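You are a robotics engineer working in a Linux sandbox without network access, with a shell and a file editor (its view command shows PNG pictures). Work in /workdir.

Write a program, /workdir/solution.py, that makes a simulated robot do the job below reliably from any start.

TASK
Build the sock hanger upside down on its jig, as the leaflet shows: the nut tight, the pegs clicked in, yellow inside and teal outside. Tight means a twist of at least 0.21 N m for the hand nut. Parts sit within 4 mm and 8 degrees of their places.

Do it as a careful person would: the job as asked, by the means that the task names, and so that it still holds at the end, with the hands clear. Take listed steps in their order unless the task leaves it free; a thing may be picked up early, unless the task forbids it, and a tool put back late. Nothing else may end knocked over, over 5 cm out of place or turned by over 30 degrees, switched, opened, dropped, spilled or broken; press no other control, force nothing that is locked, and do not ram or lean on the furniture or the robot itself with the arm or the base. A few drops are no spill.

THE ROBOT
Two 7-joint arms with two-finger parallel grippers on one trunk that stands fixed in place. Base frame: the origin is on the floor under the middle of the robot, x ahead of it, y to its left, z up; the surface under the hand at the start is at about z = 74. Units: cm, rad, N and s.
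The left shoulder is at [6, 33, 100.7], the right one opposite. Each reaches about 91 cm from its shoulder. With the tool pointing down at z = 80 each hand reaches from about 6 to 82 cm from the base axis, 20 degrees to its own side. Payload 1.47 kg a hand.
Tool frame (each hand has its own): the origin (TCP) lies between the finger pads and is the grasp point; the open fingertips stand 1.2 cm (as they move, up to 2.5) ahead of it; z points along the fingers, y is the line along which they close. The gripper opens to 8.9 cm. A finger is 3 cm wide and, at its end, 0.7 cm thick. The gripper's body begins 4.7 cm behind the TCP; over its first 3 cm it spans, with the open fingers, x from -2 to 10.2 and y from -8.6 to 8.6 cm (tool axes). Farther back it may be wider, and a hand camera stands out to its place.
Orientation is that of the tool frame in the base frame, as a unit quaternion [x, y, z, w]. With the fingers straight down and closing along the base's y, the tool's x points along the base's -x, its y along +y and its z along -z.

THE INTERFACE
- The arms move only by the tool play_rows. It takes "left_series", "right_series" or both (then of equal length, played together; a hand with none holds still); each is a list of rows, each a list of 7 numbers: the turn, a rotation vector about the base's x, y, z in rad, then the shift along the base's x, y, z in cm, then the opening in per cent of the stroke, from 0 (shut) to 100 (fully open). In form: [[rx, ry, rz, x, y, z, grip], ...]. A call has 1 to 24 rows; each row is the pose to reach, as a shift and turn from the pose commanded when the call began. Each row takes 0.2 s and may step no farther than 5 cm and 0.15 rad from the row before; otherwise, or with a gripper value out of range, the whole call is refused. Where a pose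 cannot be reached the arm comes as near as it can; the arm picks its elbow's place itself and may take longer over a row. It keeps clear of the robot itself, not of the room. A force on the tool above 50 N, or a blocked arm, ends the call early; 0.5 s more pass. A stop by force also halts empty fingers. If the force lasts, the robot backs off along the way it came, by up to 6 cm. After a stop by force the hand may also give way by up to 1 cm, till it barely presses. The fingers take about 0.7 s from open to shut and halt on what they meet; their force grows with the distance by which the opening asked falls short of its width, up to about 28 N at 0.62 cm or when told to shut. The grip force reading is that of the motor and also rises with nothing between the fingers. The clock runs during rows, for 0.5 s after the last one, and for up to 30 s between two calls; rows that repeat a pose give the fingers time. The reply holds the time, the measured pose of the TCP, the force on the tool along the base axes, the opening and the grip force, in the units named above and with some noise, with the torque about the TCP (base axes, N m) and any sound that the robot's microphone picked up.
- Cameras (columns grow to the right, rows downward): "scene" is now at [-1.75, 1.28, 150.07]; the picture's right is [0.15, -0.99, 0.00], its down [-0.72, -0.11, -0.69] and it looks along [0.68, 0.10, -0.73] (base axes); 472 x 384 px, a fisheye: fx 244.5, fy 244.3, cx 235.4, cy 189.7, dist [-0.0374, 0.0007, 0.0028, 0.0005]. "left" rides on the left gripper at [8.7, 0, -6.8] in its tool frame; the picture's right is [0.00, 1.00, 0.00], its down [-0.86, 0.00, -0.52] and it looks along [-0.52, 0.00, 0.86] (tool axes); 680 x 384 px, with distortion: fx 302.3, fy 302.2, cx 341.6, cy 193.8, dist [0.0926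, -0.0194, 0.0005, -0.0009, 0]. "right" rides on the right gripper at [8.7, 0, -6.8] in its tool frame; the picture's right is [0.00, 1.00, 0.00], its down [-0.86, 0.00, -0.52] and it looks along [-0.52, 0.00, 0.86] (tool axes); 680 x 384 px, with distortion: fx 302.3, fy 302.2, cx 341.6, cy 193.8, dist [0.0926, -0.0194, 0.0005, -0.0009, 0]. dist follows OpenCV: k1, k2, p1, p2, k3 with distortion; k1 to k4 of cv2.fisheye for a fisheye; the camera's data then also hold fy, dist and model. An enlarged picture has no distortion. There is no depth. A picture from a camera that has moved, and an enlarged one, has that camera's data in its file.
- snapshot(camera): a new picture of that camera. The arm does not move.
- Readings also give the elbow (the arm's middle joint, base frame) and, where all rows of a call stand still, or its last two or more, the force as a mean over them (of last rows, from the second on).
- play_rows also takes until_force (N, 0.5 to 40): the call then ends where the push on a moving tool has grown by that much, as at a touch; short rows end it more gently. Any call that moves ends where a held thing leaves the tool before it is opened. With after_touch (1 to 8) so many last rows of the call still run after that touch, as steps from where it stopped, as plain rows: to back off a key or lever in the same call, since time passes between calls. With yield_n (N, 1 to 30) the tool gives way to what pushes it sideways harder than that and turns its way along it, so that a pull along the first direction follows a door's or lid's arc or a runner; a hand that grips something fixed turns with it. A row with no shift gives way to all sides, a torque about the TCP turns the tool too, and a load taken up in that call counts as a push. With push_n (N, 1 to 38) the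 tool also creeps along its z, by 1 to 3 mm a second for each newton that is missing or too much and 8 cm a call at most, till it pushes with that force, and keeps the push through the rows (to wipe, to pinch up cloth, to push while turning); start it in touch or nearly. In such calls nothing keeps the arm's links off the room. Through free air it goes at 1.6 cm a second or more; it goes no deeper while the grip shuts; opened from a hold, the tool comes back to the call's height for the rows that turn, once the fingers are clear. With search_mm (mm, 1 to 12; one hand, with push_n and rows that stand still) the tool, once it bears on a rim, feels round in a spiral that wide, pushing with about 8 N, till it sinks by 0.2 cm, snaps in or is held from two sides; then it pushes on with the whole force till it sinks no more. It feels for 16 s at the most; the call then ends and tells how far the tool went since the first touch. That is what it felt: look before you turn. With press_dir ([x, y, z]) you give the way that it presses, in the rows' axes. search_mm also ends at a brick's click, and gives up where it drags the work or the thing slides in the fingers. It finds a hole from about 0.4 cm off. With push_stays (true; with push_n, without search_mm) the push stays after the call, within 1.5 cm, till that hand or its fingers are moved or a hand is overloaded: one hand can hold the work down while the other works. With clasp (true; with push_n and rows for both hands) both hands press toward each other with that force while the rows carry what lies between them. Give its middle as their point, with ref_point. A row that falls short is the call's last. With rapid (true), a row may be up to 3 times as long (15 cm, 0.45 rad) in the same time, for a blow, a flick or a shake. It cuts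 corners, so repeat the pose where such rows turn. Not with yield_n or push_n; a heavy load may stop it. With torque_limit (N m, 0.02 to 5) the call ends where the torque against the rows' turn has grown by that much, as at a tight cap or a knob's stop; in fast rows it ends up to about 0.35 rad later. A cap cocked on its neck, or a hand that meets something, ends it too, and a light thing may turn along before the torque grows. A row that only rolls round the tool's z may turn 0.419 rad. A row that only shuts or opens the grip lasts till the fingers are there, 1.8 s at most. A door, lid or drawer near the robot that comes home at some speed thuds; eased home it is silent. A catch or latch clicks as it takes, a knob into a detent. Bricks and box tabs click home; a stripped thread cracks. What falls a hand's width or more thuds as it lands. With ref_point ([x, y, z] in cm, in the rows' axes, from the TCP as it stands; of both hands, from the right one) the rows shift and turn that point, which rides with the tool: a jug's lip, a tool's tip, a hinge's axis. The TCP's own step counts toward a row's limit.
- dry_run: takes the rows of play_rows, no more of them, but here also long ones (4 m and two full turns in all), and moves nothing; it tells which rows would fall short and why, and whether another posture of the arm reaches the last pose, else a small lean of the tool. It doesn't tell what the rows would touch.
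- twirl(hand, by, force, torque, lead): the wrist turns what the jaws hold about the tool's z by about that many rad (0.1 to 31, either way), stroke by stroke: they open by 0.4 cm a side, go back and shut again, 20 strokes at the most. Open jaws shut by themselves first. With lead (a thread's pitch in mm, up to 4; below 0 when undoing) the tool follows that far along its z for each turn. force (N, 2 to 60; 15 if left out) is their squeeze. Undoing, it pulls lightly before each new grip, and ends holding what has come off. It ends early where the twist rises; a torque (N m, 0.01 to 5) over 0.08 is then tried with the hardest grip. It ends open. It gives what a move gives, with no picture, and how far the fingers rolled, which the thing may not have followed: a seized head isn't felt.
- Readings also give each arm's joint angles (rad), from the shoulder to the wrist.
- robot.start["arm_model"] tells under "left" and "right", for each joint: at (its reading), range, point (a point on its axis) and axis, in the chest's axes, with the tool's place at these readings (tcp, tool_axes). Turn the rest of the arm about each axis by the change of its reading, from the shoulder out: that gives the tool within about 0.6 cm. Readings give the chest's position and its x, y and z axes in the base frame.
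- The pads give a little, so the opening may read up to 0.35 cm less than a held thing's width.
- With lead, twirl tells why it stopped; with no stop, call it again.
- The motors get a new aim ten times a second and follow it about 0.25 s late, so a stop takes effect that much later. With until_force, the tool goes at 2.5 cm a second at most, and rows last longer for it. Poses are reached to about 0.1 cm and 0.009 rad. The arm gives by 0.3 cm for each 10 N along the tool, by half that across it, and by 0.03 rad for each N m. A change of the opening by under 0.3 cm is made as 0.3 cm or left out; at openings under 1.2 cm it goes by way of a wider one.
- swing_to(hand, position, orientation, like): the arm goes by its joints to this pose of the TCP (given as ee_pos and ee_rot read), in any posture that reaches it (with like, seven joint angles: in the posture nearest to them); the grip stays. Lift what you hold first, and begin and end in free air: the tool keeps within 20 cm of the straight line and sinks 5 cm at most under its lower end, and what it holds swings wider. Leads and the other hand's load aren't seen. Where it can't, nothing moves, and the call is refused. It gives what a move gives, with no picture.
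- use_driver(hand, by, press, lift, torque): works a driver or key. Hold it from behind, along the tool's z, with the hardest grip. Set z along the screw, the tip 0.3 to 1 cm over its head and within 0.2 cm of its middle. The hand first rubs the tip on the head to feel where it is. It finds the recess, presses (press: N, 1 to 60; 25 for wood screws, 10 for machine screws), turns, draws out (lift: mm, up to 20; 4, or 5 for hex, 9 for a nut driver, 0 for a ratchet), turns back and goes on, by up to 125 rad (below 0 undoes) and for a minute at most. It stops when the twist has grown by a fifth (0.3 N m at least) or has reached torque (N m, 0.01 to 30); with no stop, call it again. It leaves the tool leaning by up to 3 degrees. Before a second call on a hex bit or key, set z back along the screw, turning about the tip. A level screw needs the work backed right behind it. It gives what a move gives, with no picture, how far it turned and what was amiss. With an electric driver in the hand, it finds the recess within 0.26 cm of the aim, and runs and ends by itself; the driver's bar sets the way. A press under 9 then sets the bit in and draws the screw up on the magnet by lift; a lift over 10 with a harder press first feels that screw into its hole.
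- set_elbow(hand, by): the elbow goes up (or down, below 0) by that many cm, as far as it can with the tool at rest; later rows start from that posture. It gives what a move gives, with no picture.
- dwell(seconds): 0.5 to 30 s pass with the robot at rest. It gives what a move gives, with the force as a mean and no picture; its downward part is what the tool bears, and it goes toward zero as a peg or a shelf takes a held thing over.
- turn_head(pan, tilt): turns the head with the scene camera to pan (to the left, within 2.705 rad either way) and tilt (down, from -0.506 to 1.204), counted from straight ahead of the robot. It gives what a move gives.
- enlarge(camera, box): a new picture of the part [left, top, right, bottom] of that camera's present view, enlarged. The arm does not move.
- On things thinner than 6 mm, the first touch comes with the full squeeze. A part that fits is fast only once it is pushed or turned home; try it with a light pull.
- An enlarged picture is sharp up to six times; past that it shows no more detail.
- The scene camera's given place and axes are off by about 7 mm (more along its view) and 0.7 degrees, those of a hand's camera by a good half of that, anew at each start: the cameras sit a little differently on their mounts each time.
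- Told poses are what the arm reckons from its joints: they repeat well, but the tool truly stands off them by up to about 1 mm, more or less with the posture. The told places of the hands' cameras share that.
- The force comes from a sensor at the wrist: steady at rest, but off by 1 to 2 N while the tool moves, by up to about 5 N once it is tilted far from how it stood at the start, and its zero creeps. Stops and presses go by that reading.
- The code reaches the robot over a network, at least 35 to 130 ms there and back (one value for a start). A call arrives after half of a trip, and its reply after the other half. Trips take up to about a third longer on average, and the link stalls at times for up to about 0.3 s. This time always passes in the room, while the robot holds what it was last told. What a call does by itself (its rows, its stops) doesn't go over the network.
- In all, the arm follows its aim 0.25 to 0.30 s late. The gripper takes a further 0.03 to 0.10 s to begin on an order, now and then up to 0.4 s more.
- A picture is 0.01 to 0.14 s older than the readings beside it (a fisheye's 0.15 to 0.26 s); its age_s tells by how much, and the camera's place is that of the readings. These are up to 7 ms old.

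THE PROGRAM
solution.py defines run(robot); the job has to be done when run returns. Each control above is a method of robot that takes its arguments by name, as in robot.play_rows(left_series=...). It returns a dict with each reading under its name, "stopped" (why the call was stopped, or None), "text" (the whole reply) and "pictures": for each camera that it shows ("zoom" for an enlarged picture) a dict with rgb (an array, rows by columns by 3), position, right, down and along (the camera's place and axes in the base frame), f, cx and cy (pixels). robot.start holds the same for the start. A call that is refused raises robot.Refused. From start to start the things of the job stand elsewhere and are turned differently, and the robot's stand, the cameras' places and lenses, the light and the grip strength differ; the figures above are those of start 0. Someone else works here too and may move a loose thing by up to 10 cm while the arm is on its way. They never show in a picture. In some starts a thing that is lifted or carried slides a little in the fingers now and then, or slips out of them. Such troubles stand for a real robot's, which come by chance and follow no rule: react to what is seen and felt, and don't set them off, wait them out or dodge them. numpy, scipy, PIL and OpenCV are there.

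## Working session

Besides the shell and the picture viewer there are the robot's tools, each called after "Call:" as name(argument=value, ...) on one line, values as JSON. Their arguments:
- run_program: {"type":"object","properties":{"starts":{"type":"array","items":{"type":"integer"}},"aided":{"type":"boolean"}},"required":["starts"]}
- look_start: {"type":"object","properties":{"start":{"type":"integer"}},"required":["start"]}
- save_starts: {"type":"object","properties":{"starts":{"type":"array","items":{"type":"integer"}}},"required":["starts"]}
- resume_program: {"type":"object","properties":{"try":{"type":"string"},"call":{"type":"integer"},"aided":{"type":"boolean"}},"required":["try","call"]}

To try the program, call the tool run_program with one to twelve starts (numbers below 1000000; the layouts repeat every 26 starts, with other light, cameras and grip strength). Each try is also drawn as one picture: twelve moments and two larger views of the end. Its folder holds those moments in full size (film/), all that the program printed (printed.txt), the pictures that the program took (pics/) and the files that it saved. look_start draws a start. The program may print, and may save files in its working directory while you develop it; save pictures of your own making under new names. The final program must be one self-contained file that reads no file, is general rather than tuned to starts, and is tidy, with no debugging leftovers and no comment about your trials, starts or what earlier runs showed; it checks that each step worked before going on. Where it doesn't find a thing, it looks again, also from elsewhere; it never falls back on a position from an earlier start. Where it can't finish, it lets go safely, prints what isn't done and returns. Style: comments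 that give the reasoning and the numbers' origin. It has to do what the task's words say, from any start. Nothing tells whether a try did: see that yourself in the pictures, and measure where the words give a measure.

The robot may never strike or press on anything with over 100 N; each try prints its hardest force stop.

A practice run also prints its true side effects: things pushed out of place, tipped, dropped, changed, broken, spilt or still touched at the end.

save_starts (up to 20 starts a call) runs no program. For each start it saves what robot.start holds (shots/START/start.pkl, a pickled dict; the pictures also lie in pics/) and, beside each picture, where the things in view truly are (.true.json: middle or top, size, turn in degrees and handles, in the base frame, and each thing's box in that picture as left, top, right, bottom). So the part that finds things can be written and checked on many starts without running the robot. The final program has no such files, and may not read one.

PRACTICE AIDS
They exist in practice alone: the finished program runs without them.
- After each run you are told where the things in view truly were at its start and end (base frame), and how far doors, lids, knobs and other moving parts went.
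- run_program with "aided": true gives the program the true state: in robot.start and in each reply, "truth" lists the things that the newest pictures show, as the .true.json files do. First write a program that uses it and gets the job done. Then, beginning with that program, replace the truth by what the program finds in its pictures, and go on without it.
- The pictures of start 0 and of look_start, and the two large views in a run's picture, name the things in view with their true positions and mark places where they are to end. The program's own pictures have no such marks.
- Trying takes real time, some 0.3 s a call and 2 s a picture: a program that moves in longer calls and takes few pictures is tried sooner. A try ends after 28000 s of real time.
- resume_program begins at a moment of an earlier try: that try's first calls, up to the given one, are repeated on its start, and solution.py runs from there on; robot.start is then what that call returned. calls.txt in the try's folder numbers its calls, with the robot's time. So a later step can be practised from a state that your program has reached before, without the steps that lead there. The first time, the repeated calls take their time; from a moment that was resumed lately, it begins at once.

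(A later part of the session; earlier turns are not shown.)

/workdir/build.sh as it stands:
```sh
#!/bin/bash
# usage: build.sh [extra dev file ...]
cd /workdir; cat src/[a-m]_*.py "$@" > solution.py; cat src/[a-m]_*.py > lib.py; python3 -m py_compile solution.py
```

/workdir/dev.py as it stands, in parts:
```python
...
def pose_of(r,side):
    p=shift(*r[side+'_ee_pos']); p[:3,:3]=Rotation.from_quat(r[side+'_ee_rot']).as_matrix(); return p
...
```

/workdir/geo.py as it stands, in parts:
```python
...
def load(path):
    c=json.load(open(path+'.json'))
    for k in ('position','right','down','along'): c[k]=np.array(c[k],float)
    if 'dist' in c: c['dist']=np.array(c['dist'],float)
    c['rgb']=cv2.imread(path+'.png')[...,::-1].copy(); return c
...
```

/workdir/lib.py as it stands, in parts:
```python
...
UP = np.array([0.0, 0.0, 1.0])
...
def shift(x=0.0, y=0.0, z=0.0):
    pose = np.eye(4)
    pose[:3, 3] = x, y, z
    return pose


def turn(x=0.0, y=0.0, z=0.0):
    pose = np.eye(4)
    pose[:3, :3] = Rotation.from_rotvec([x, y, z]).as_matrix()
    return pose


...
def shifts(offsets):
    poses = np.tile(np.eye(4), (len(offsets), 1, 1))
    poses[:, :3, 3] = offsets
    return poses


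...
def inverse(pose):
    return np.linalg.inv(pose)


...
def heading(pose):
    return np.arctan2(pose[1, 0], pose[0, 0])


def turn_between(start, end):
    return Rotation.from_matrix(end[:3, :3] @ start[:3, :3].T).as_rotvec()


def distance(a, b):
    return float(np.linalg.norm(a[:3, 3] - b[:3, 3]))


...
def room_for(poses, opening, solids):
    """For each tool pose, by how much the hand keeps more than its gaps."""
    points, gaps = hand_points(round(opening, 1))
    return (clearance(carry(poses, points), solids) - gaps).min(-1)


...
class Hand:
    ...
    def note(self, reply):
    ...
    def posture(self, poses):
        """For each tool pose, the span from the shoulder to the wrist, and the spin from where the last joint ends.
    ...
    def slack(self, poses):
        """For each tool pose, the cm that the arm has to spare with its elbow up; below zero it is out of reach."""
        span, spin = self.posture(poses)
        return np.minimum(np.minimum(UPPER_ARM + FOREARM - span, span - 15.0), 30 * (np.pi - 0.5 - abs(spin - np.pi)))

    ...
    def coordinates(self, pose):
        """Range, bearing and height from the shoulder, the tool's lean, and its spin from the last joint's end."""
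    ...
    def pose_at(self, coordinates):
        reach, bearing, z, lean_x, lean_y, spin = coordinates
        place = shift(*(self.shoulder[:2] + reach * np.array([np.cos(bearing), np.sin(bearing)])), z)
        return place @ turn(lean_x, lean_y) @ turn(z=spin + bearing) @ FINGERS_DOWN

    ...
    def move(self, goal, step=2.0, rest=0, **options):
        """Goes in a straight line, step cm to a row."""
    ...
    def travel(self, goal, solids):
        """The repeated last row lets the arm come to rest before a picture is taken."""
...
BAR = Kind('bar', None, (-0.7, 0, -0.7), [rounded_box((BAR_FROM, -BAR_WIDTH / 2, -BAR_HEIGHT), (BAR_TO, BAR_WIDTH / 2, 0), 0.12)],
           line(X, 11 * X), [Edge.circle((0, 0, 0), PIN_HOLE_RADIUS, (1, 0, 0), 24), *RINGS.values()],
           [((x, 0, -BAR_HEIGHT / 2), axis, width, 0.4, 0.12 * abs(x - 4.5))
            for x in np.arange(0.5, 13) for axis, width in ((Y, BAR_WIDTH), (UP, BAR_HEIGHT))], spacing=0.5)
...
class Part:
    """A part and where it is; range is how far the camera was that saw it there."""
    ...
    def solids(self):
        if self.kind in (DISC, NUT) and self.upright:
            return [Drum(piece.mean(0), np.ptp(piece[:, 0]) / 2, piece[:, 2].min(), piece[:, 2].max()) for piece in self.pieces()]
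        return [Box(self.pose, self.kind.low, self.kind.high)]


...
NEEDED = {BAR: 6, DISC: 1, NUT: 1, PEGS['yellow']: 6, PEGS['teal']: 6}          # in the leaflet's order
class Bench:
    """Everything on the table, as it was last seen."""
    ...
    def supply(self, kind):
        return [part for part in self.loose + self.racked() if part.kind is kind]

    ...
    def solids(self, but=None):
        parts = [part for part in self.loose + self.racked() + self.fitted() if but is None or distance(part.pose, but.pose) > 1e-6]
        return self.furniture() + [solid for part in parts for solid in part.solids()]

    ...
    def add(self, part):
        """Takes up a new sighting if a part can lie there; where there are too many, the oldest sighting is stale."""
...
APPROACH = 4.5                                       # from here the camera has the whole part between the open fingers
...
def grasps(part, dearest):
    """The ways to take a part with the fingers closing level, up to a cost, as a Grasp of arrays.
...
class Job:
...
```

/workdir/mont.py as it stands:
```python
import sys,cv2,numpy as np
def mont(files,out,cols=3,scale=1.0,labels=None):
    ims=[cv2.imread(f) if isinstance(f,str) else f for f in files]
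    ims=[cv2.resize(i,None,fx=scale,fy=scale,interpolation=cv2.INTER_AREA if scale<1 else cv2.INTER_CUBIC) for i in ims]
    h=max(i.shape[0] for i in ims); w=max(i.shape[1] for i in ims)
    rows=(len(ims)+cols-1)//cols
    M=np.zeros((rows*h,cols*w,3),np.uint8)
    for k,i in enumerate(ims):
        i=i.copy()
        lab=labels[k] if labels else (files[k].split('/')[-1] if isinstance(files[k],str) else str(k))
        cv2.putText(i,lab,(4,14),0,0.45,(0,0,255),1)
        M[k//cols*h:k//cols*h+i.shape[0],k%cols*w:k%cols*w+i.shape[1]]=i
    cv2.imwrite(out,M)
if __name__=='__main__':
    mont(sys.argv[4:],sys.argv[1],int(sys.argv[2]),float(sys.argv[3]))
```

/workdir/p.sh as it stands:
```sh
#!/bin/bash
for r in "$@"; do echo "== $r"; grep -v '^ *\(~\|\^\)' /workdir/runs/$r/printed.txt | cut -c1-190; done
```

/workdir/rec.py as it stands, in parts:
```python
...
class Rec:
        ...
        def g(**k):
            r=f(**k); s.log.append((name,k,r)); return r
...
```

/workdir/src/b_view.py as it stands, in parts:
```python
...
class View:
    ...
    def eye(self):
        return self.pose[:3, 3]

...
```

View /workdir/my/a.png

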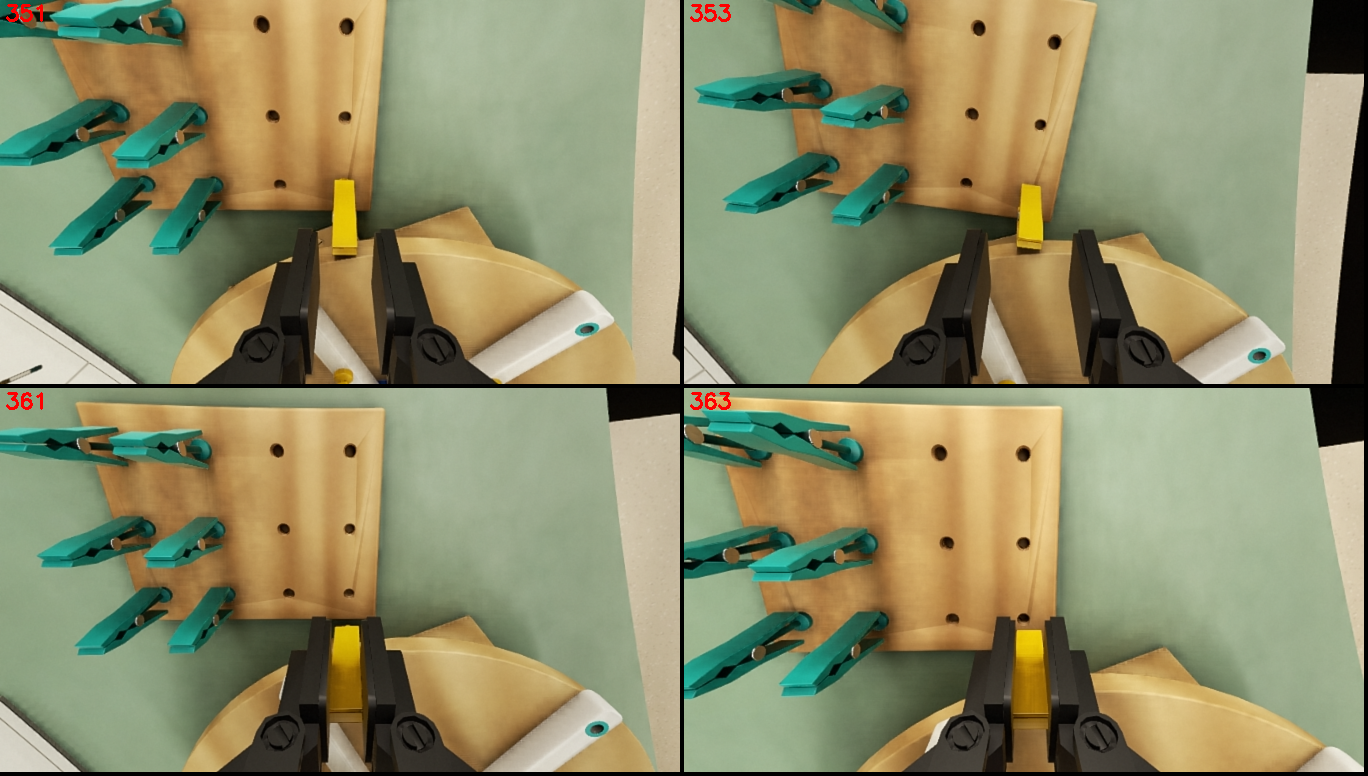

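```bash
cd /workdir; cat > my/st.py <<'E'
import sys; sys.path.insert(0,'/workdir')
from dev import *
import types
KINDS={k.name:k for k in NEEDED}
def state(run,call):
    L=pickle.load(open(f'runs/{run}/log.pkl','rb')); S=pickle.load(open(f'runs/{run}/states.pkl','rb')); st=pickle.loads(S[call])
    r=[x[2] for x in L[:call+1] if 'left_ee_pos' in x[2]][-1]
    rb=types.SimpleNamespace(start=dict(L[0][2],**{k:v for k,v in r.items() if k!='pictures'}))
    hands=[Hand(rb,'right'),Hand(rb,'left')]
    for h,(h.mount,h.sag,h.parked,h.opening) in zip(hands,st['hands']): h.note(h.reply)
    b=Bench(np.zeros(3),np.eye(4)); b.__dict__.update(st['bench'])
    b.loose=[Part(KINDS[n],p,r) for n,p,r in st['loose']]; b.filled={KINDS[n]:v for n,v in st['filled'].items()}
    return L,hands,b
E
./build.sh rec.py; cat > my/t1.py <<'E'
from st import *
L,hands,b=state('023_start5',96)
print([(p.kind.name,p.middle,np.degrees(heading(p.pose))) for p in b.loose], b.leaflet[:3,3], b.rack[:3,3])
part=b.supply(BAR)[0]; g=grasps(part,np.inf)
sol=b.solids(but=part)
for h in hands:
    sl=np.min([h.slack(t) for t in (g.tool,g.tool@shift(z=-APPROACH),shift(z=8)@g.tool)],0)
    ok=np.flatnonzero(sl>-1.5); print(h.side,len(g.tool),len(ok))
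    rows=[]
    for k in ok:
        path=g.tool[k]@shifts(np.linspace(-APPROACH,0,4)[:,None]*UP)
        rooms=[room_for(path,g.opening[k],[s]).min() for s in sol]
        rows.append((min(rooms),sl[k],g.cost[k],np.arccos(-g.tool[k][2,2]),g.opening[k],type(sol[int(np.argmin(rooms))]).__name__,int(np.argmin(rooms)),(inverse(g.held[k])@[0,0,2.5,1])[0]))
    for r in sorted(rows,key=lambda r:-min(r[0],(r[1]-.5)/2))[:12]: print(' room %.2f slack %.2f cost %.1f lean %.2f open %.1f %s %d x %.1f'%r)
E
cd my; sed -i 's#^import sys; sys.path.insert(0,./workdir.)#import sys,os; sys.path.insert(0,"/workdir"); os.chdir("/workdir")#' st.py; python3 t1.py; cd ..; python3 mock.py 5
```

```text
[('disc', array([ 76.635, -21.559,  74.8  ]), np.float64(1.515190327694599e-08)), ('nut', array([ 69.011, -33.298,  74.7  ]), np.float64(6.760057796179162e-08)), ('bar', array([82.317, -2.463, 74.7  ]), np.float64(78.45979782598647))] [ 89.289 -10.53   74.   ] [ 52.277 -32.656  74.7  ]
right 6292 554
 room 0.04 slack -0.03 cost 1.6 lean 0.75 open 2.9 Drum 0 x 1.3
 room 0.23 slack -0.03 cost 2.4 lean 0.75 open 2.2 Drum 0 x 1.3
 room -0.32 slack -0.35 cost 1.5 lean 0.75 open 2.9 Drum 0 x 2.3
 room -0.24 slack -0.35 cost 2.3 lean 0.75 open 2.2 Drum 8 x 2.3
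 room -0.32 slack -0.35 cost 1.5 lean 0.75 open 2.9 Drum 0 x 2.3
 room -0.10 slack -0.35 cost 2.3 lean 0.75 open 2.2 Drum 0 x 2.3
 room -0.29 slack -0.54 cost 6.6 lean 0.45 open 6.7 Drum 0 x 8.5
 room -0.29 slack -0.54 cost 7.5 lean 0.45 open 6.0 Drum 0 x 8.5
 room -0.54 slack -0.03 cost 1.6 lean 0.75 open 2.9 Drum 8 x 1.3
 room -0.54 slack -0.03 cost 2.4 lean 0.75 open 2.2 Drum 8 x 1.3
 room -0.57 slack 0.88 cost 4.8 lean 0.60 open 2.6 Drum 0 x 1.4
 room -0.57 slack 0.88 cost 4.8 lean 0.60 open 2.6 Drum 0 x 1.4
left 6292 164
 room -0.25 slack -0.38 cost 7.3 lean 0.75 open 4.1 Drum 0 x 11.7
 room -0.25 slack -0.38 cost 7.3 lean 0.75 open 4.1 Drum 0 x 11.7
 room -0.52 slack -0.38 cost 6.5 lean 0.75 open 4.8 Drum 0 x 11.7
 room -0.52 slack -0.38 cost 6.5 lean 0.75 open 4.8 Drum 0 x 11.7
 room -0.70 slack -0.40 cost 6.4 lean 0.75 open 4.8 Drum 0 x 10.7
 room -0.70 slack -0.40 cost 6.4 lean 0.75 open 4.8 Drum 0 x 10.7
 room -0.74 slack 0.55 cost 8.2 lean 0.60 open 6.0 Drum 0 x 10.6
 room -0.74 slack 0.55 cost 8.2 lean 0.60 open 6.0 Drum 0 x 10.6
 room -0.74 slack 0.64 cost 8.3 lean 0.60 open 6.0 Drum 0 x 11.6
 room -0.74 slack 0.64 cost 8.3 lean 0.60 open 6.0 Drum 0 x 11.6
 room -0.78 slack -0.43 cost 6.2 lean 0.75 open 4.8 Drum 0 x 9.7
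 room -0.78 slack -0.43 cost 6.2 lean 0.75 open 4.8 Drum 0 x 9.7
5 bL bLl0.15 bL bL bRl0.75s0.1>rest bRl0.15 bLl0.75s0.9 dRl0.15 nR yRl0.15 yRl0.30 yR yR yR yR tRl0.45 tRl0.45 tR tR tR tR 1s
```

View /workdir/runs/023_start5/film.png

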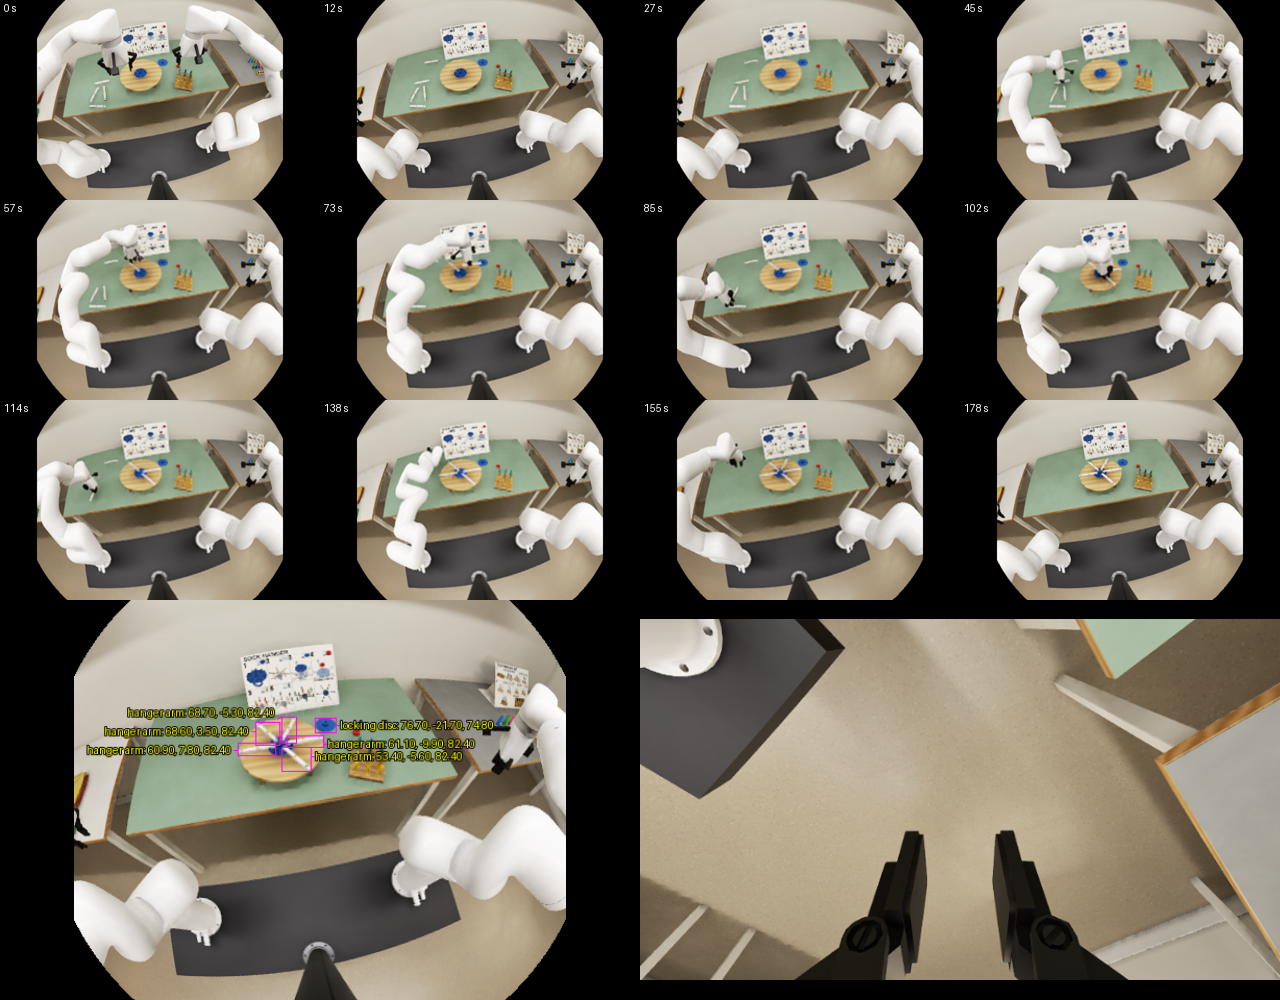

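```bash
cd /workdir; cat > my/t2.py <<'E'
from st import *
import glob
rows=[]
for run in sorted(glob.glob('runs/0[0-2]*')):
    try: L=pickle.load(open(run+'/log.pkl','rb'))
    except Exception as e: continue
    if 'arm_model' not in L[0][2]: continue
    H={s:Hand(types.SimpleNamespace(start=L[0][2]),s) for s in('left','right')}; last=L[0][2]
    for i,(n,k,r) in enumerate(L):
        if n=='play_rows' and not r['stopped']:
            for s in H:
                if s+'_series' in k and not k.get('push_n'):
                    row=k[s+'_series'][-1]; p=pose_of(last,s); g=turn(*row[:3])@p; g[:3,3]=p[:3,3]+row[3:6]
                    sp=64.89-H[s].posture(g)[0]
                    if sp<1.6: rows.append((sp,distance(g,pose_of(r,s)),np.linalg.norm(turn_between(g,pose_of(r,s))),r[s+'_joint angles'][3],run[5:],i))
        if isinstance(r,dict) and 'left_ee_pos' in r: last=r
for r in sorted(rows)[:45]: print('slack %.2f err %.2f %.3f j4 %.2f %s %d'%r)
E
cd my; python3 t2.py
```

```text
slack 0.51 err 0.38 0.005 j4 0.64 023_start5 80
slack 0.60 err 0.04 0.005 j4 0.64 023_start5 79
slack 0.63 err 0.11 0.003 j4 0.65 023_start5 81
slack 0.75 err 0.36 0.005 j4 0.70 023_start5 82
slack 0.96 err 0.03 0.005 j4 0.73 023_start15 75
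slack 1.03 err 0.02 0.007 j4 0.76 017_start0 36
slack 1.08 err 0.06 0.006 j4 0.76 023_start18 49
slack 1.10 err 0.15 0.005 j4 0.76 023_start18 54
slack 1.10 err 0.00 0.000 j4 0.77 023_start18 52
slack 1.11 err 0.07 0.005 j4 0.76 023_start18 53
slack 1.11 err 0.08 0.005 j4 0.77 023_start18 51
slack 1.49 err 0.07 0.006 j4 0.83 023_start18 78
slack 1.55 err 0.03 0.006 j4 0.81 017_start0 19
```

```bash
cd /workdir; python3 - <<'E'
from dev import *
L=pickle.load(open('runs/023_start5/log.pkl','rb'))
for i in (77,79,80,81,82,83):
    n,k,r=L[i]
    if n!='play_rows': print(i,n); continue
    print(i,{a:b for a,b in k.items() if 'series' not in a},np.round(k['left_series'][-1],2),r['left_ee_pos'],r['left_joint angles'],r['left_elbow']); print('   ',[l for l in r['text'].split('\n') if not l.startswith(('left_','right_','t:','chest','head'))][:3].__repr__()[:400])
E
cat feas.py | head -40
```

```text
77 snapshot
79 {'until_force': 6} [ 0.01  0.01  0.    2.53  1.66 -3.3  74.77] [88.03, 22.43, 77.15] [0.374, 1.415, -0.464, 0.639, -0.227, 0.656, 1.121] [34.5, 24.31, 100.59]
    ["left joints allow a turn about the tool's z of: [4.363, -2.094]"]
80 {} [0. 0. 0. 0. 0. 0. 0.] [88.09, 22.27, 77.49] [0.377, 1.41, -0.466, 0.642, -0.229, 0.654, 1.121] [34.49, 24.3, 100.79]
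    ["left joints allow a turn about the tool's z of: [4.363, -2.094]"]
81 {'until_force': 8} [ 0.    0.   -0.   -0.06  0.15 -0.    0.  ] [88.1, 22.34, 77.49] [0.379, 1.405, -0.466, 0.653, -0.23, 0.646, 1.121] [34.39, 24.2, 100.9]
    ["left joints allow a turn about the tool's z of: [4.363, -2.094]"]
82 {'until_force': 8} [ 0.    0.   -0.   -0.07  0.08  1.    0.  ] [87.9, 22.54, 78.18] [0.387, 1.37, -0.464, 0.698, -0.232, 0.641, 1.114] [34.31, 23.99, 101.9]
    ["left joints allow a turn about the tool's z of: [4.363, -2.094]"]
83 {} [ -0.    -0.    -1.08 -21.37 -26.51  12.89   0.  ] [66.53, -3.91, 91.13] [0.475, 0.529, 0.037, 1.836, -0.393, 0.026, 0.365] [23.11, 23.99, 123.3]
    ["left joints allow a turn about the tool's z of: [4.014, -3.84]"]
from dev import *
import types
lay=pickle.load(open('my/lay.pkl','rb')); sc=pickle.load(open('my/scene.pkl','rb'))
def world(s):
    st=pickle.load(open(f'shots/{s}/start.pkl','rb')); rb=types.SimpleNamespace(start=st)
    hub,lf=sc[s]; hub=hub-[.3,0,0]; H=shift(*hub[:2],0)
    S=[Drum(hub,15.5,80.3,81.7),Drum(hub,4.6,81,83),Drum(hub,.5,81,86.3),Box(H,(-11.2,8.4,74),(11.2,11.5,80.4)),Box(H,(-11.2,-11.5,74),(11.2,-8.4,80.4)),Easel(lf)]
    P=[]
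    for t in lay[s][1]:
        c=np.array(t['centre']); p=shift(*c)@turn(z=np.radians(t['yaw'])); z=np.array(t['size'])/2
        if 'arm' in t['name']: P.append(('bar',p@shift(-6.2,0,.7),Box(p,-z,z)))
        elif 'disc' in t['name']: P.append(('disc',p@shift(z=.8),Drum(c,4.4,74,74.5)))
        elif 'nut' in t['name']: P.append(('nut',p@shift(z=.7),Drum(c,1.65,74,75.4)))
        elif 'peg' in t['name'] and 'holder' not in t['name']: P.append(('peg',p@shift(z=-3.65),Box(p,-z,z)))
    return [Hand(rb,'left'),Hand(rb,'right')],hub,S,P
def pinch(x,depth,lean,spin,roll=0):
    return shift(x,0,-depth+1.5*abs(np.sin(lean)))@turn(z=spin)@turn(y=lean)@turn(x=roll)@FINGERS_DOWN@shift(z=-2.5)
if __name__=='__main__':
  for s in range(26):
    hands,hub,S,P=world(s); o=[]
    for kind,pose,sol in P:
        if kind=='bar': G=[(x,l,f) for l in (0,.2,-.2,.4,-.4,.6,-.6,.8,-.8) for x in np.arange(0,13.1,1.) for f in (0,np.pi)]; op=2.6; d=1.15
        elif kind=='peg': G=[(0,l,f) for l in (0,.2,-.2,.4,-.4) for f in (0,np.pi)]; op=2.6; d=-5.1
        else: G=[(0,l,f) for l in (0,.15,-.15,.3,-.3,.45,-.45) for f in np.arange(24)*np.pi/12]; op=4.6; d=1.0 if kind=='disc' else 1.15
        T=pose@np.array([pinch(x,d,l,f) for x,l,f in G]); others=S+[q[2] for q in P if q[2] is not sol]
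        room=room_for(T,op,others); sl=np.array([h.slack(T) for h in hands]); ok=(room>0)&(sl.max(0)>.5)
        r=np.linalg.norm(sol.middle[:2]-hub[:2])
        if not ok.any(): o.append(f'{kind}!! r{r:.1f} rel{(sol.middle[:2]-hub[:2]).round(0)} yaw{np.degrees(heading(pose)):.0f} best{np.minimum(room,sl.max(0)-.5).max():.1f}')
        elif G[ok.argmax()][1]!=0: o.append(f'{kind} lean{G[ok.argmax()][1]}')
    print(s,[sum(p[0]==k for p in P) for k in ('bar','disc','nut','peg')],o)
```

```bash
cd /workdir; python3 - <<'E'
from dev import *
L=pickle.load(open('runs/023_start5/log.pkl','rb'))
for i in (76,79,80,81,82,83):
    n,k,r=L[i]
    if n!='play_rows': print(i,n); continue
    print(i,r['t'],r['left_ee_pos'],r['left_contact_force'],r.get('left_mean force'),r['left_ft_torque'],r['left_grip_width'])
print(L[80][2]['text'][:1500])
E
grep -l dry_run *.py
```

```text
76 131.8 [85.74, 22.02, 80.46] [-1.3, -0.5, -0.5] None [0.09, -0.18, -0.01] 6.67
79 136.5 [88.03, 22.43, 77.15] [-1.5, -0.1, -0.8] None [0.07, -0.2, -0.04] 6.67
80 138.2 [88.09, 22.27, 77.49] [-0.8, 0.3, 2.9] [-0.97, -0.1, 1.83] [0.04, -0.11, -0.03] 1.2
81 139.0 [88.1, 22.34, 77.49] [-1.4, -1.0, 3.1] None [0.01, -0.11, -0.02] 1.2
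82 140.0 [87.9, 22.54, 78.18] [-1.1, -0.4, -1.1] None [0.09, -0.17, 0.0] 1.2
83 143.7 [66.53, -3.91, 91.13] [-1.0, 0.0, -0.2] None [0.01, -0.1, 0.05] 1.2
t: 138.2
left_ee_pos: [88.09, 22.27, 77.49]
left_ee_rot: [0.894, 0.257, 0.352, -0.101]
left_contact_force: [-0.8, 0.3, 2.9]
left_mean force: [-0.97, -0.1, 1.83]
left_ft_torque: [0.04, -0.11, -0.03]
left_grip_width: 1.2
left_grasp_force: 27.7
left_joint angles: [0.377, 1.41, -0.466, 0.642, -0.229, 0.654, 1.121]
left_elbow: [34.49, 24.3, 100.79]
right_ee_pos: [23.83, -60.72, 104.95]
right_ee_rot: [0.909, 0.416, 0.002, 0.0]
right_contact_force: [0.3, -0.2, 0.4]
right_mean force: [0.27, -0.26, 0.43]
right_ft_torque: [0.03, 0.07, -0.01]
right_grip_width: 2.95
right_grasp_force: 0.1
right_joint angles: [-0.641, -0.534, -0.279, 2.278, -0.14, 1.384, -1.714]
right_elbow: [-3.41, -27.82, 128.5]
left joints allow a turn about the tool's z of: [4.363, -2.094]
chest position: [-0.0, -0.02, 100.69]
chest axes: [[1.0, 0.0, 0.0001], [0.0, 1.0, 0.0], [-0.0001, 0.0, 1.0]]
head pan, tilt: [-0.213, 1.031]
```

```bash
cd /workdir; cat > my/x1.py <<'E'

def run(robot):
    job=Job(robot)
    for h in job.hands: h.travel(h.pose_at([45,h.sign*0.9,105,0,0,np.clip(h.coordinates(h.pose)[5],1.2,5)]),[])
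    h=job.hands[0]
    for lean in (0.0,0.6):
        z=95-24.68*np.cos(lean)+12
        def pose(r): return h.pose_at([r,-0.6,z,lean*np.sin(-0.6),-lean*np.cos(-0.6),3.5])
        rs=np.arange(55,95,0.02); sl=np.array([h.slack(pose(r)) for r in rs])
        h.travel(pose(rs[np.argmax(sl<3)]),[])
        for want in (1.0,0.6,0.3,0.1,0.0,-0.2,-0.5):
            g=pose(rs[np.argmax(sl<want)])
            d=robot.dry_run(right_series=h.rows([g]))
            h.move(g,step=0.5,rest=2)
            print('lean',lean,'slack',want,'err',(h.pose-g)[:3,3].round(2),turn_between(g,h.pose).round(3),h.joints.round(2),h.reply['stopped'],'|',d['text'][:200].replace('\n',' '))
        h.travel(pose(60),[])
E
./build.sh my/x1.py
```

```text
(no output)
```

Call:
run_program(starts=[0])

```text
start 0: the program ran to its end; ended at 41 s after 35 calls; force stops 0; side effects: none; picture: runs/024_start0/film.png
truly, at the start (base frame, cm): hanger arm middle [38.6, 21.5, 74.7], turned 85.0 degrees; hanger arm middle [47.0, 23.8, 74.7], turned -94.0 degrees; hanger arm middle [70.8, 32.1, 74.7], turned 86.0 degrees; hanger arm middle [52.3, 34.4, 74.7], turned 106.0 degrees; hanger arm middle [63.0, 35.4, 74.7], turned 103.0 degrees; hanger arm middle [58.3, 20.6, 74.7], turned 142.0 degrees; locking disc middle [80.6, -34.9, 74.8], turned 52.0 degrees; hand nut middle [63.2, -19.8, 74.7], turned -114.0 degrees; yellow swivel peg middle [42.6, -17.7, 78.3], turned -110.0 degrees; yellow swivel peg middle [41.0, -21.9, 78.3], turned -110.0 degrees; yellow swivel peg middle [39.5, -26.1, 78.3], turned -110.0 degrees; yellow swivel peg middle [46.5, -19.1, 78.3], turned -110.0 degrees; yellow swivel peg middle [45.0, -23.3, 78.3], turned -110.0 degrees; yellow swivel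 peg middle [43.4, -27.6, 78.3], turned -110.0 degrees; teal swivel peg middle [50.5, -20.6, 78.3], turned -110.0 degrees; teal swivel peg middle [48.9, -24.8, 78.3], turned -110.0 degrees
truly, at the end (base frame, cm): hanger arm middle [38.6, 21.5, 74.7], turned 85.0 degrees; hanger arm middle [47.0, 23.8, 74.7], turned -94.0 degrees; hanger arm middle [70.8, 32.1, 74.7], turned 86.0 degrees; hanger arm middle [52.3, 34.4, 74.7], turned 106.0 degrees; hanger arm middle [63.0, 35.4, 74.7], turned 103.0 degrees; hanger arm middle [58.3, 20.6, 74.7], turned 142.0 degrees; locking disc middle [80.6, -34.9, 74.8], turned 52.0 degrees; hand nut middle [63.2, -19.8, 74.7], turned -114.0 degrees; yellow swivel peg middle [42.6, -17.7, 78.3], turned -110.0 degrees; yellow swivel peg middle [41.0, -21.9, 78.3], turned -110.0 degrees; yellow swivel peg middle [39.5, -26.1, 78.3], turned -110.0 degrees; yellow swivel peg middle [46.5, -19.1, 78.3], turned -110.0 degrees; yellow swivel peg middle [45.0, -23.3, 78.3], turned -110.0 degrees; yellow swivel peg middle [43.4, -27.6, 78.3], turned -110.0 degrees; teal swivel peg middle [50.5, -20.6, 78.3], turned -110.0 degrees; teal swivel peg middle [48.9, -24.8, 78.3], turned -110.0 degrees
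1] [ 0.006  0.001 -0.001] [-0.34  1.23 -0.79  0.68  0.75  1.41 -0.57] None | every row is in reach
lean 0.0 slack 0.6 err [-0.05 -0.   -0.03] [-0.004 -0.002 -0.001] [-0.36  1.25 -0.79  0.64  0.75  1.42 -0.56] None | every row is in reach
lean 0.0 slack 0.3 err [ 0.05 -0.02  0.04] [ 0.004 -0.     0.001] [-0.43  1.31 -0.77  0.47  0.74  1.48 -0.52] None | every row is in reach
lean 0.0 slack 0.1 err [-0.07 -0.03  0.04] [-0.002  0.002  0.001] [-0.47  1.35 -0.75  0.38  0.73  1.51 -0.48] None | every row is in reach
lean 0.0 slack 0.0 err [-0.06  0.12  0.  ] [-0.004  0.     0.001] [-0.46  1.34 -0.72  0.41  0.69  1.49 -0.49] None | every row is in reach
lean 0.0 slack -0.2 err [-0.22  0.23 -0.01] [-0.004  0.     0.001] [-0.46  1.34 -0.72  0.41  0.69  1.49 -0.49] None | right hand would fall short: row 1 (row 1: the arm is stretched; short by 0.4 cm and 0.0 rad; no clear posture reaches the last pose from here; it does with the tool turned by [-0.07, -0.262, 0.0] rad
lean 0.0 slack -0.5 err [-0.49  0.47 -0.13] [-0.002  0.002  0.001] [-0.47  1.3  -0.56  0.46  0.54  1.45 -0.47] None | right hand would fall short: row 1 (row 1: the arm is stretched; short by 0.6 cm and 0.0 rad; no clear posture reaches the last pose from here; it does with the tool turned by [-0.07, -0.262, 0.0] rad
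lean 0.6 slack 1.0 err [ 0.05  0.03 -0.01] [ 0.    -0.002  0.   ] [-0.4   1.24 -0.54  0.7   0.67  0.7  -0.59] None | every row is in reach
lean 0.6 slack 0.6 err [ 0.01 -0.01 -0.04] [0. 0. 0.] [-0.42  1.28 -0.54  0.62  0.66  0.73 -0.56] None | every row is in reach
lean 0.6 slack 0.3 err [-0.02 -0.01  0.09] [-0.    -0.001  0.002] [-0.45  1.32 -0.55  0.54  0.64  0.76 -0.54] None | every row is in reach
lean 0.6 slack 0.1 err [ 0.01  0.03 -0.  ] [-0.    -0.001  0.002] [-0.48  1.37 -0.54  0.44  0.62  0.8  -0.51] None | every row is in reach
lean 0.6 slack 0.0 err [-0.06  0.06 -0.  ] [-0.001 -0.002 -0.004] [-0.51  1.35 -0.38  0.44  0.44  0.78 -0.46] None | every row is in reach
lean 0.6 slack -0.2 err [-0.18  0.14  0.09] [-0.003 -0.001 -0.002] [-0.52  1.37 -0.38  0.41  0.43  0.79 -0.45] None | right hand would fall short: row 1 (row 1: the arm is stretched; short by 0.3 cm and 0.0 rad; no clear posture reaches the last pose from here)
lean 0.6 slack -0.5 err [-0.44  0.32 -0.05] [-0.001  0.    -0.002] [-0.53  1.36 -0.31  0.42  0.36  0.78 -0.44] None | right hand would fall short: row 1 (row 1: the arm is stretched; short by 0.5 cm and 0.0 rad; no clear posture reaches the last pose from here)
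```

```bash
cd /workdir; for r in runs/02[0-3]_* runs/019_*; do grep -h '^ hold \[' $r/printed.txt | python3 -c "
import sys,re,numpy as np
n=0
for l in sys.stdin:
    v=[np.array(x.split(),float) for x in re.findall(r'\[([^\]]*)\]',l)]; n+=1
    if abs(v[0]).max()>0.3 or abs(v[1]).max()>0.06: print('   ',l.strip())
print('$r',n)"; done; python3 - <<'E'
import pickle
L=pickle.load(open('/workdir/runs/023_start18/log.pkl','rb'))
for t in L[200][2].get('truth',[]): print(t)
names=set()
for n,k,r in L:
    for t in r.get('truth',[]): names.add(t['name'])
print(names)
E
```

```text
runs/020_start1 0
runs/021_start1 0
runs/022_start1 12
runs/023_start12 20
runs/023_start15 4
runs/023_start18 33
runs/023_start20 0
    hold [-0.19  0.   -0.09] [-0.002 -0.092 -0.001] [0.68] True 1.22
    hold [ 0.01 -0.01  0.05] [ 0.005 -0.062  0.003] [0.95] True 1.19
runs/023_start23 16
    hold [0.02 0.01 0.34] [-0.011 -0.011  0.01 ] [1. 1. 1. 1.] True 1.2
runs/023_start5 5
runs/023_start6 0
runs/023_start8 4
    hold [-0.2   0.   -0.03] [0.    0.088 0.001] [0.76] True 1.2
runs/019_start1 17
    hold [-0.11  0.    0.06] [0.   0.08 0.  ] [0.85] True 1.19
runs/019_start3 19
{'name': 'hanger arm', 'centre': [62.8, 16.2, 82.6], 'size': [13.7, 1.2, 1.4], 'yaw': 82.0, 'tilt': 0, 'foot_top_z': [81.9, 83.3]}
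{'name': 'hanger arm', 'centre': [49.0, 22.5, 74.7], 'size': [13.7, 1.2, 1.4], 'yaw': -51.0, 'tilt': 0, 'foot_top_z': [74.0, 75.4]}
{'name': 'hanger arm', 'centre': [51.8, 42.1, 74.7], 'size': [13.7, 1.2, 1.4], 'yaw': -95.0, 'tilt': 0, 'foot_top_z': [74.0, 75.4]}
{'name': 'hanger arm', 'centre': [69.8, 3.0, 82.4], 'size': [13.7, 1.2, 1.4], 'yaw': -8.0, 'tilt': 0, 'foot_top_z': [81.7, 83.1]}
{'name': 'hanger arm', 'centre': [66.4, 11.2, 82.4], 'size': [13.7, 1.2, 1.4], 'yaw': 51.0, 'tilt': 0, 'foot_top_z': [81.7, 83.1]}
{'name': 'hanger arm', 'centre': [57.8, 11.8, 82.4], 'size': [13.7, 1.2, 1.4], 'yaw': 109.0, 'tilt': 0, 'foot_top_z': [81.7, 83.1]}
{'name': 'locking disc', 'centre': [76.0, -23.9, 74.8], 'size': [8.8, 8.8, 1.6], 'yaw': 29.0, 'tilt': 0, 'foot_top_z': [74.0, 75.6]}
{'name': 'hand nut', 'centre': [59.7, -35.7, 74.7], 'size': [3.3, 3.2, 1.4], 'yaw': 162.0, 'tilt': 0, 'foot_top_z': [74.0, 75.4]}
{'name': 'yellow swivel peg', 'centre': [53.3, -15.9, 78.3], 'size': [1.8, 1.2, 7.3], 'yaw': -114.0, 'tilt': 0, 'foot_top_z': [74.7, 82.0]}
{'name': 'yellow swivel peg', 'centre': [51.5, -20.0, 78.3], 'size': [1.8, 1.2, 7.3], 'yaw': -114.0, 'tilt': 0, 'foot_top_z': [74.7, 82.0]}
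{'name': 'yellow swivel peg', 'centre': [49.7, -24.1, 78.3], 'size': [1.8, 1.2, 7.3], 'yaw': -114.0, 'tilt': 0, 'foot_top_z': [74.7, 82.0]}
{'name': 'yellow swivel peg', 'centre': [57.1, -17.6, 78.3], 'size': [1.8, 1.2, 7.3], 'yaw': -114.0, 'tilt': 0, 'foot_top_z': [74.7, 82.0]}
{'name': 'yellow swivel peg', 'centre': [55.3, -21.7, 78.3], 'size': [1.8, 1.2, 7.3], 'yaw': -114.0, 'tilt': 0, 'foot_top_z': [74.7, 82.0]}
{'name': 'yellow swivel peg', 'centre': [53.5, -25.9, 78.3], 'size': [1.8, 1.2, 7.3], 'yaw': -114.0, 'tilt': 0, 'foot_top_z': [74.7, 82.0]}
{'name': 'teal swivel peg', 'centre': [61.0, -19.3, 78.3], 'size': [1.8, 1.2, 7.3], 'yaw': -114.0, 'tilt': 0, 'foot_top_z': [74.7, 82.0]}
{'name': 'teal swivel peg', 'centre': [59.2, -23.4, 78.3], 'size': [1.8, 1.2, 7.3], 'yaw': -114.0, 'tilt': 0, 'foot_top_z': [74.7, 82.0]}
{'leaflet', 'yellow swivel peg', 'teal swivel peg', 'locking disc', 'peg holder', 'hanger arm', 'hanger hub', 'hand nut'}
```

```bash
cd /workdir; ./p.sh 023_start18 | grep -v '^  push\|^ hold\|^ stroke\|^ twist' | cut -c1-150 | head -60
```

```text
== 023_start18
jig right [61.09  3.9  81.67] [0.86 1.  ]
heading 31.5 [-0.16 -0.43 -0.35]
jig left [60.96  3.94 81.69] [0.89 1.  ]
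heading 29.5 [-0.06  0.39  0.34]
leaflet [-1.32 -0.98] [88.2  3.9] 2.4 [0.91 0.57 0.78]
@ 16 bar cpu 2
pick bar left [70.29 37.56 74.7 ] -135.4 lean 0.00 open 2.9 cost 0.0 seat 0 t 40.0
 aim [ 0.   -0.05 -0.03] [-0.006  0.005 -0.004] hub [60.99  3.93] 29.5 sag 0.03
 down -0.01 [-0.3  0.1  0.6] None
 after True [60.97  3.94] 29.5 sag 0.03 swing [0. 0. 0. 0. 0. 0.]
@ 32 bar cpu 3
pick bar left [82.5  37.08 74.7 ] 54.7 lean 0.60 open 2.9 cost 0.9 seat 5 t 68.4
 aim [-0.09 -0.04 -0.18] [-0.002 -0.005 -0.006] hub [60.94  3.91] 29.6 sag 0.01
 down 0.64 [0.1 0.9 3.1] None
 search 0.23 [-0.3, 0.11, -0.32] : it sank and bears again, or is held from two sides; the comm
 after True [60.84  3.92] 28.6 sag 0.19 swing [ 0.1  0.   0.   0.   0.  -0.1]
@ 48 bar cpu 3
pick bar left [77.8  23.05 74.7 ] -111.9 lean 0.30 open 2.9 cost 0.4 seat 3 t 96.8
 aim [-0.59  2.4   0.03] [-0.005  0.017 -0.384] hub [61.05  3.82] 7.0 sag 0.02
 aim [ 0.33  3.55 -0.06] [ 0.001 -0.005 -0.513] hub [60.89  3.85] -22.7 sag -0.07
 aim [1.78 2.52 0.06] [ 0.004  0.001 -0.446] hub [60.89  3.9 ] -47.9 sag -0.03
 aim [2.4  1.38 0.  ] [-0.002 -0.    -0.399] hub [60.91  3.92] -70.8 sag -0.01
 aim [ 0.04  0.06 -0.04] [-0.     0.001  0.005] hub [60.94  3.93] -70.8 sag 0.00
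 down 1.18 [-0.8  0.4  1.5] None
 search 0.07 [-0.4, -0.13, -1.08] : it sank and bears again, or is held from two sides; the comm
 after True [60.95  3.87] -69.2 sag 0.03 swing [ 0.2  0.   0.   0.   0.  -0. ]
@ 75 bar cpu 4
pick bar left [65.29 22.08 74.7 ] 2.9 lean 0.15 open 2.9 cost 1.2 seat None t 137.1
 aim [ 0.04 -0.01 -0.05] [-0.015  0.006  0.006] hub [60.95  3.87] -69.2 sag 0.03
 down -0.05 [-0.4  0.3  1.2] None
@ 90 bar cpu 5
pick bar left [63.03 16.   82.38] 81.0 lean 0.15 open 2.9 cost 0.2 seat 1 t 156.6
 aim [-0.62 -2.03 -0.21] [-0.002 -0.001 -0.301] hub [60.98  3.86] -86.2 sag -0.03
 aim [-1.45 -1.94  0.03] [ 0.005  0.005 -0.339] hub [60.94  3.85] -105.3 sag 0.00
 aim [ 1.6   2.32 -0.03] [0.002 0.001 0.379] hub [60.92  3.88] -83.6 sag -0.00
 aim [-1.43 -2.21  0.04] [ 0.    -0.006 -0.371] hub [60.97  3.82] -104.8 sag 0.02
 aim [ 1.38  2.02 -0.02] [0.002 0.005 0.336] hub [60.93  3.87] -85.6 sag 0.00
Trouble: the bar does not go on
 aim [-0.02  0.08 -0.04] [0.001 0.01  0.004] hub [60.93  3.87] -85.6 sag 0.00
 down 0.07 [-0.6  0.5  1.2] None
@ 120 bar cpu 7
pick bar left [55.72 -7.22 82.38] -115.4 lean 0.00 open 2.9 cost 0.0 seat 2 t 198.7
 aim [-1.44  1.71 -0.13] [-0.012  0.011  0.294] hub [60.98  3.91] -68.5 sag 0.05
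 aim [ 0.09 -0.21  0.05] [ 0.002  0.008 -0.022] hub [60.87  3.81] -69.6 sag 0.08
 down 1.34 [-0.4  0.3  0.8] None
 search 1.25 [-0.07, -0.05, -0.06] 
 aim [ 0.05  0.08 -0.04] [ 0.012 -0.002  0.006] hub [60.93  3.88] -69.3 sag 0.05
 down 1.39 [-0.5  0.2  0.8] None
 search 1.25 [0.23, 0.08, -0.12] 
 aim [0.05 0.06 0.  ] [ 0.016 -0.015  0.007] hub [60.98  3.88] -68.8 sag 0.01
 down 1.44 [-0.4  0.   0.4] None
 search 1.34 [0.17, -0.19, -0.06] 
 aim [-0.11  0.11  0.  ] [ 0.013 -0.013 -0.008] hub [60.97  3.95] -68.6 sag 0.01
 down 1.41 [-0.3  0.1  0.7] None
 search 1.29 [-0.08, -0.15, -0.12] 
Trouble: the bar does not go on
 aim [ 0.04 -0.02 -0.04] [0.033 0.001 0.002] hub [60.97  3.95] -68.6 sag 0.01
 down 0.06 [-0.5 -0.1  0.7] None
@ 165 bar cpu 8
```

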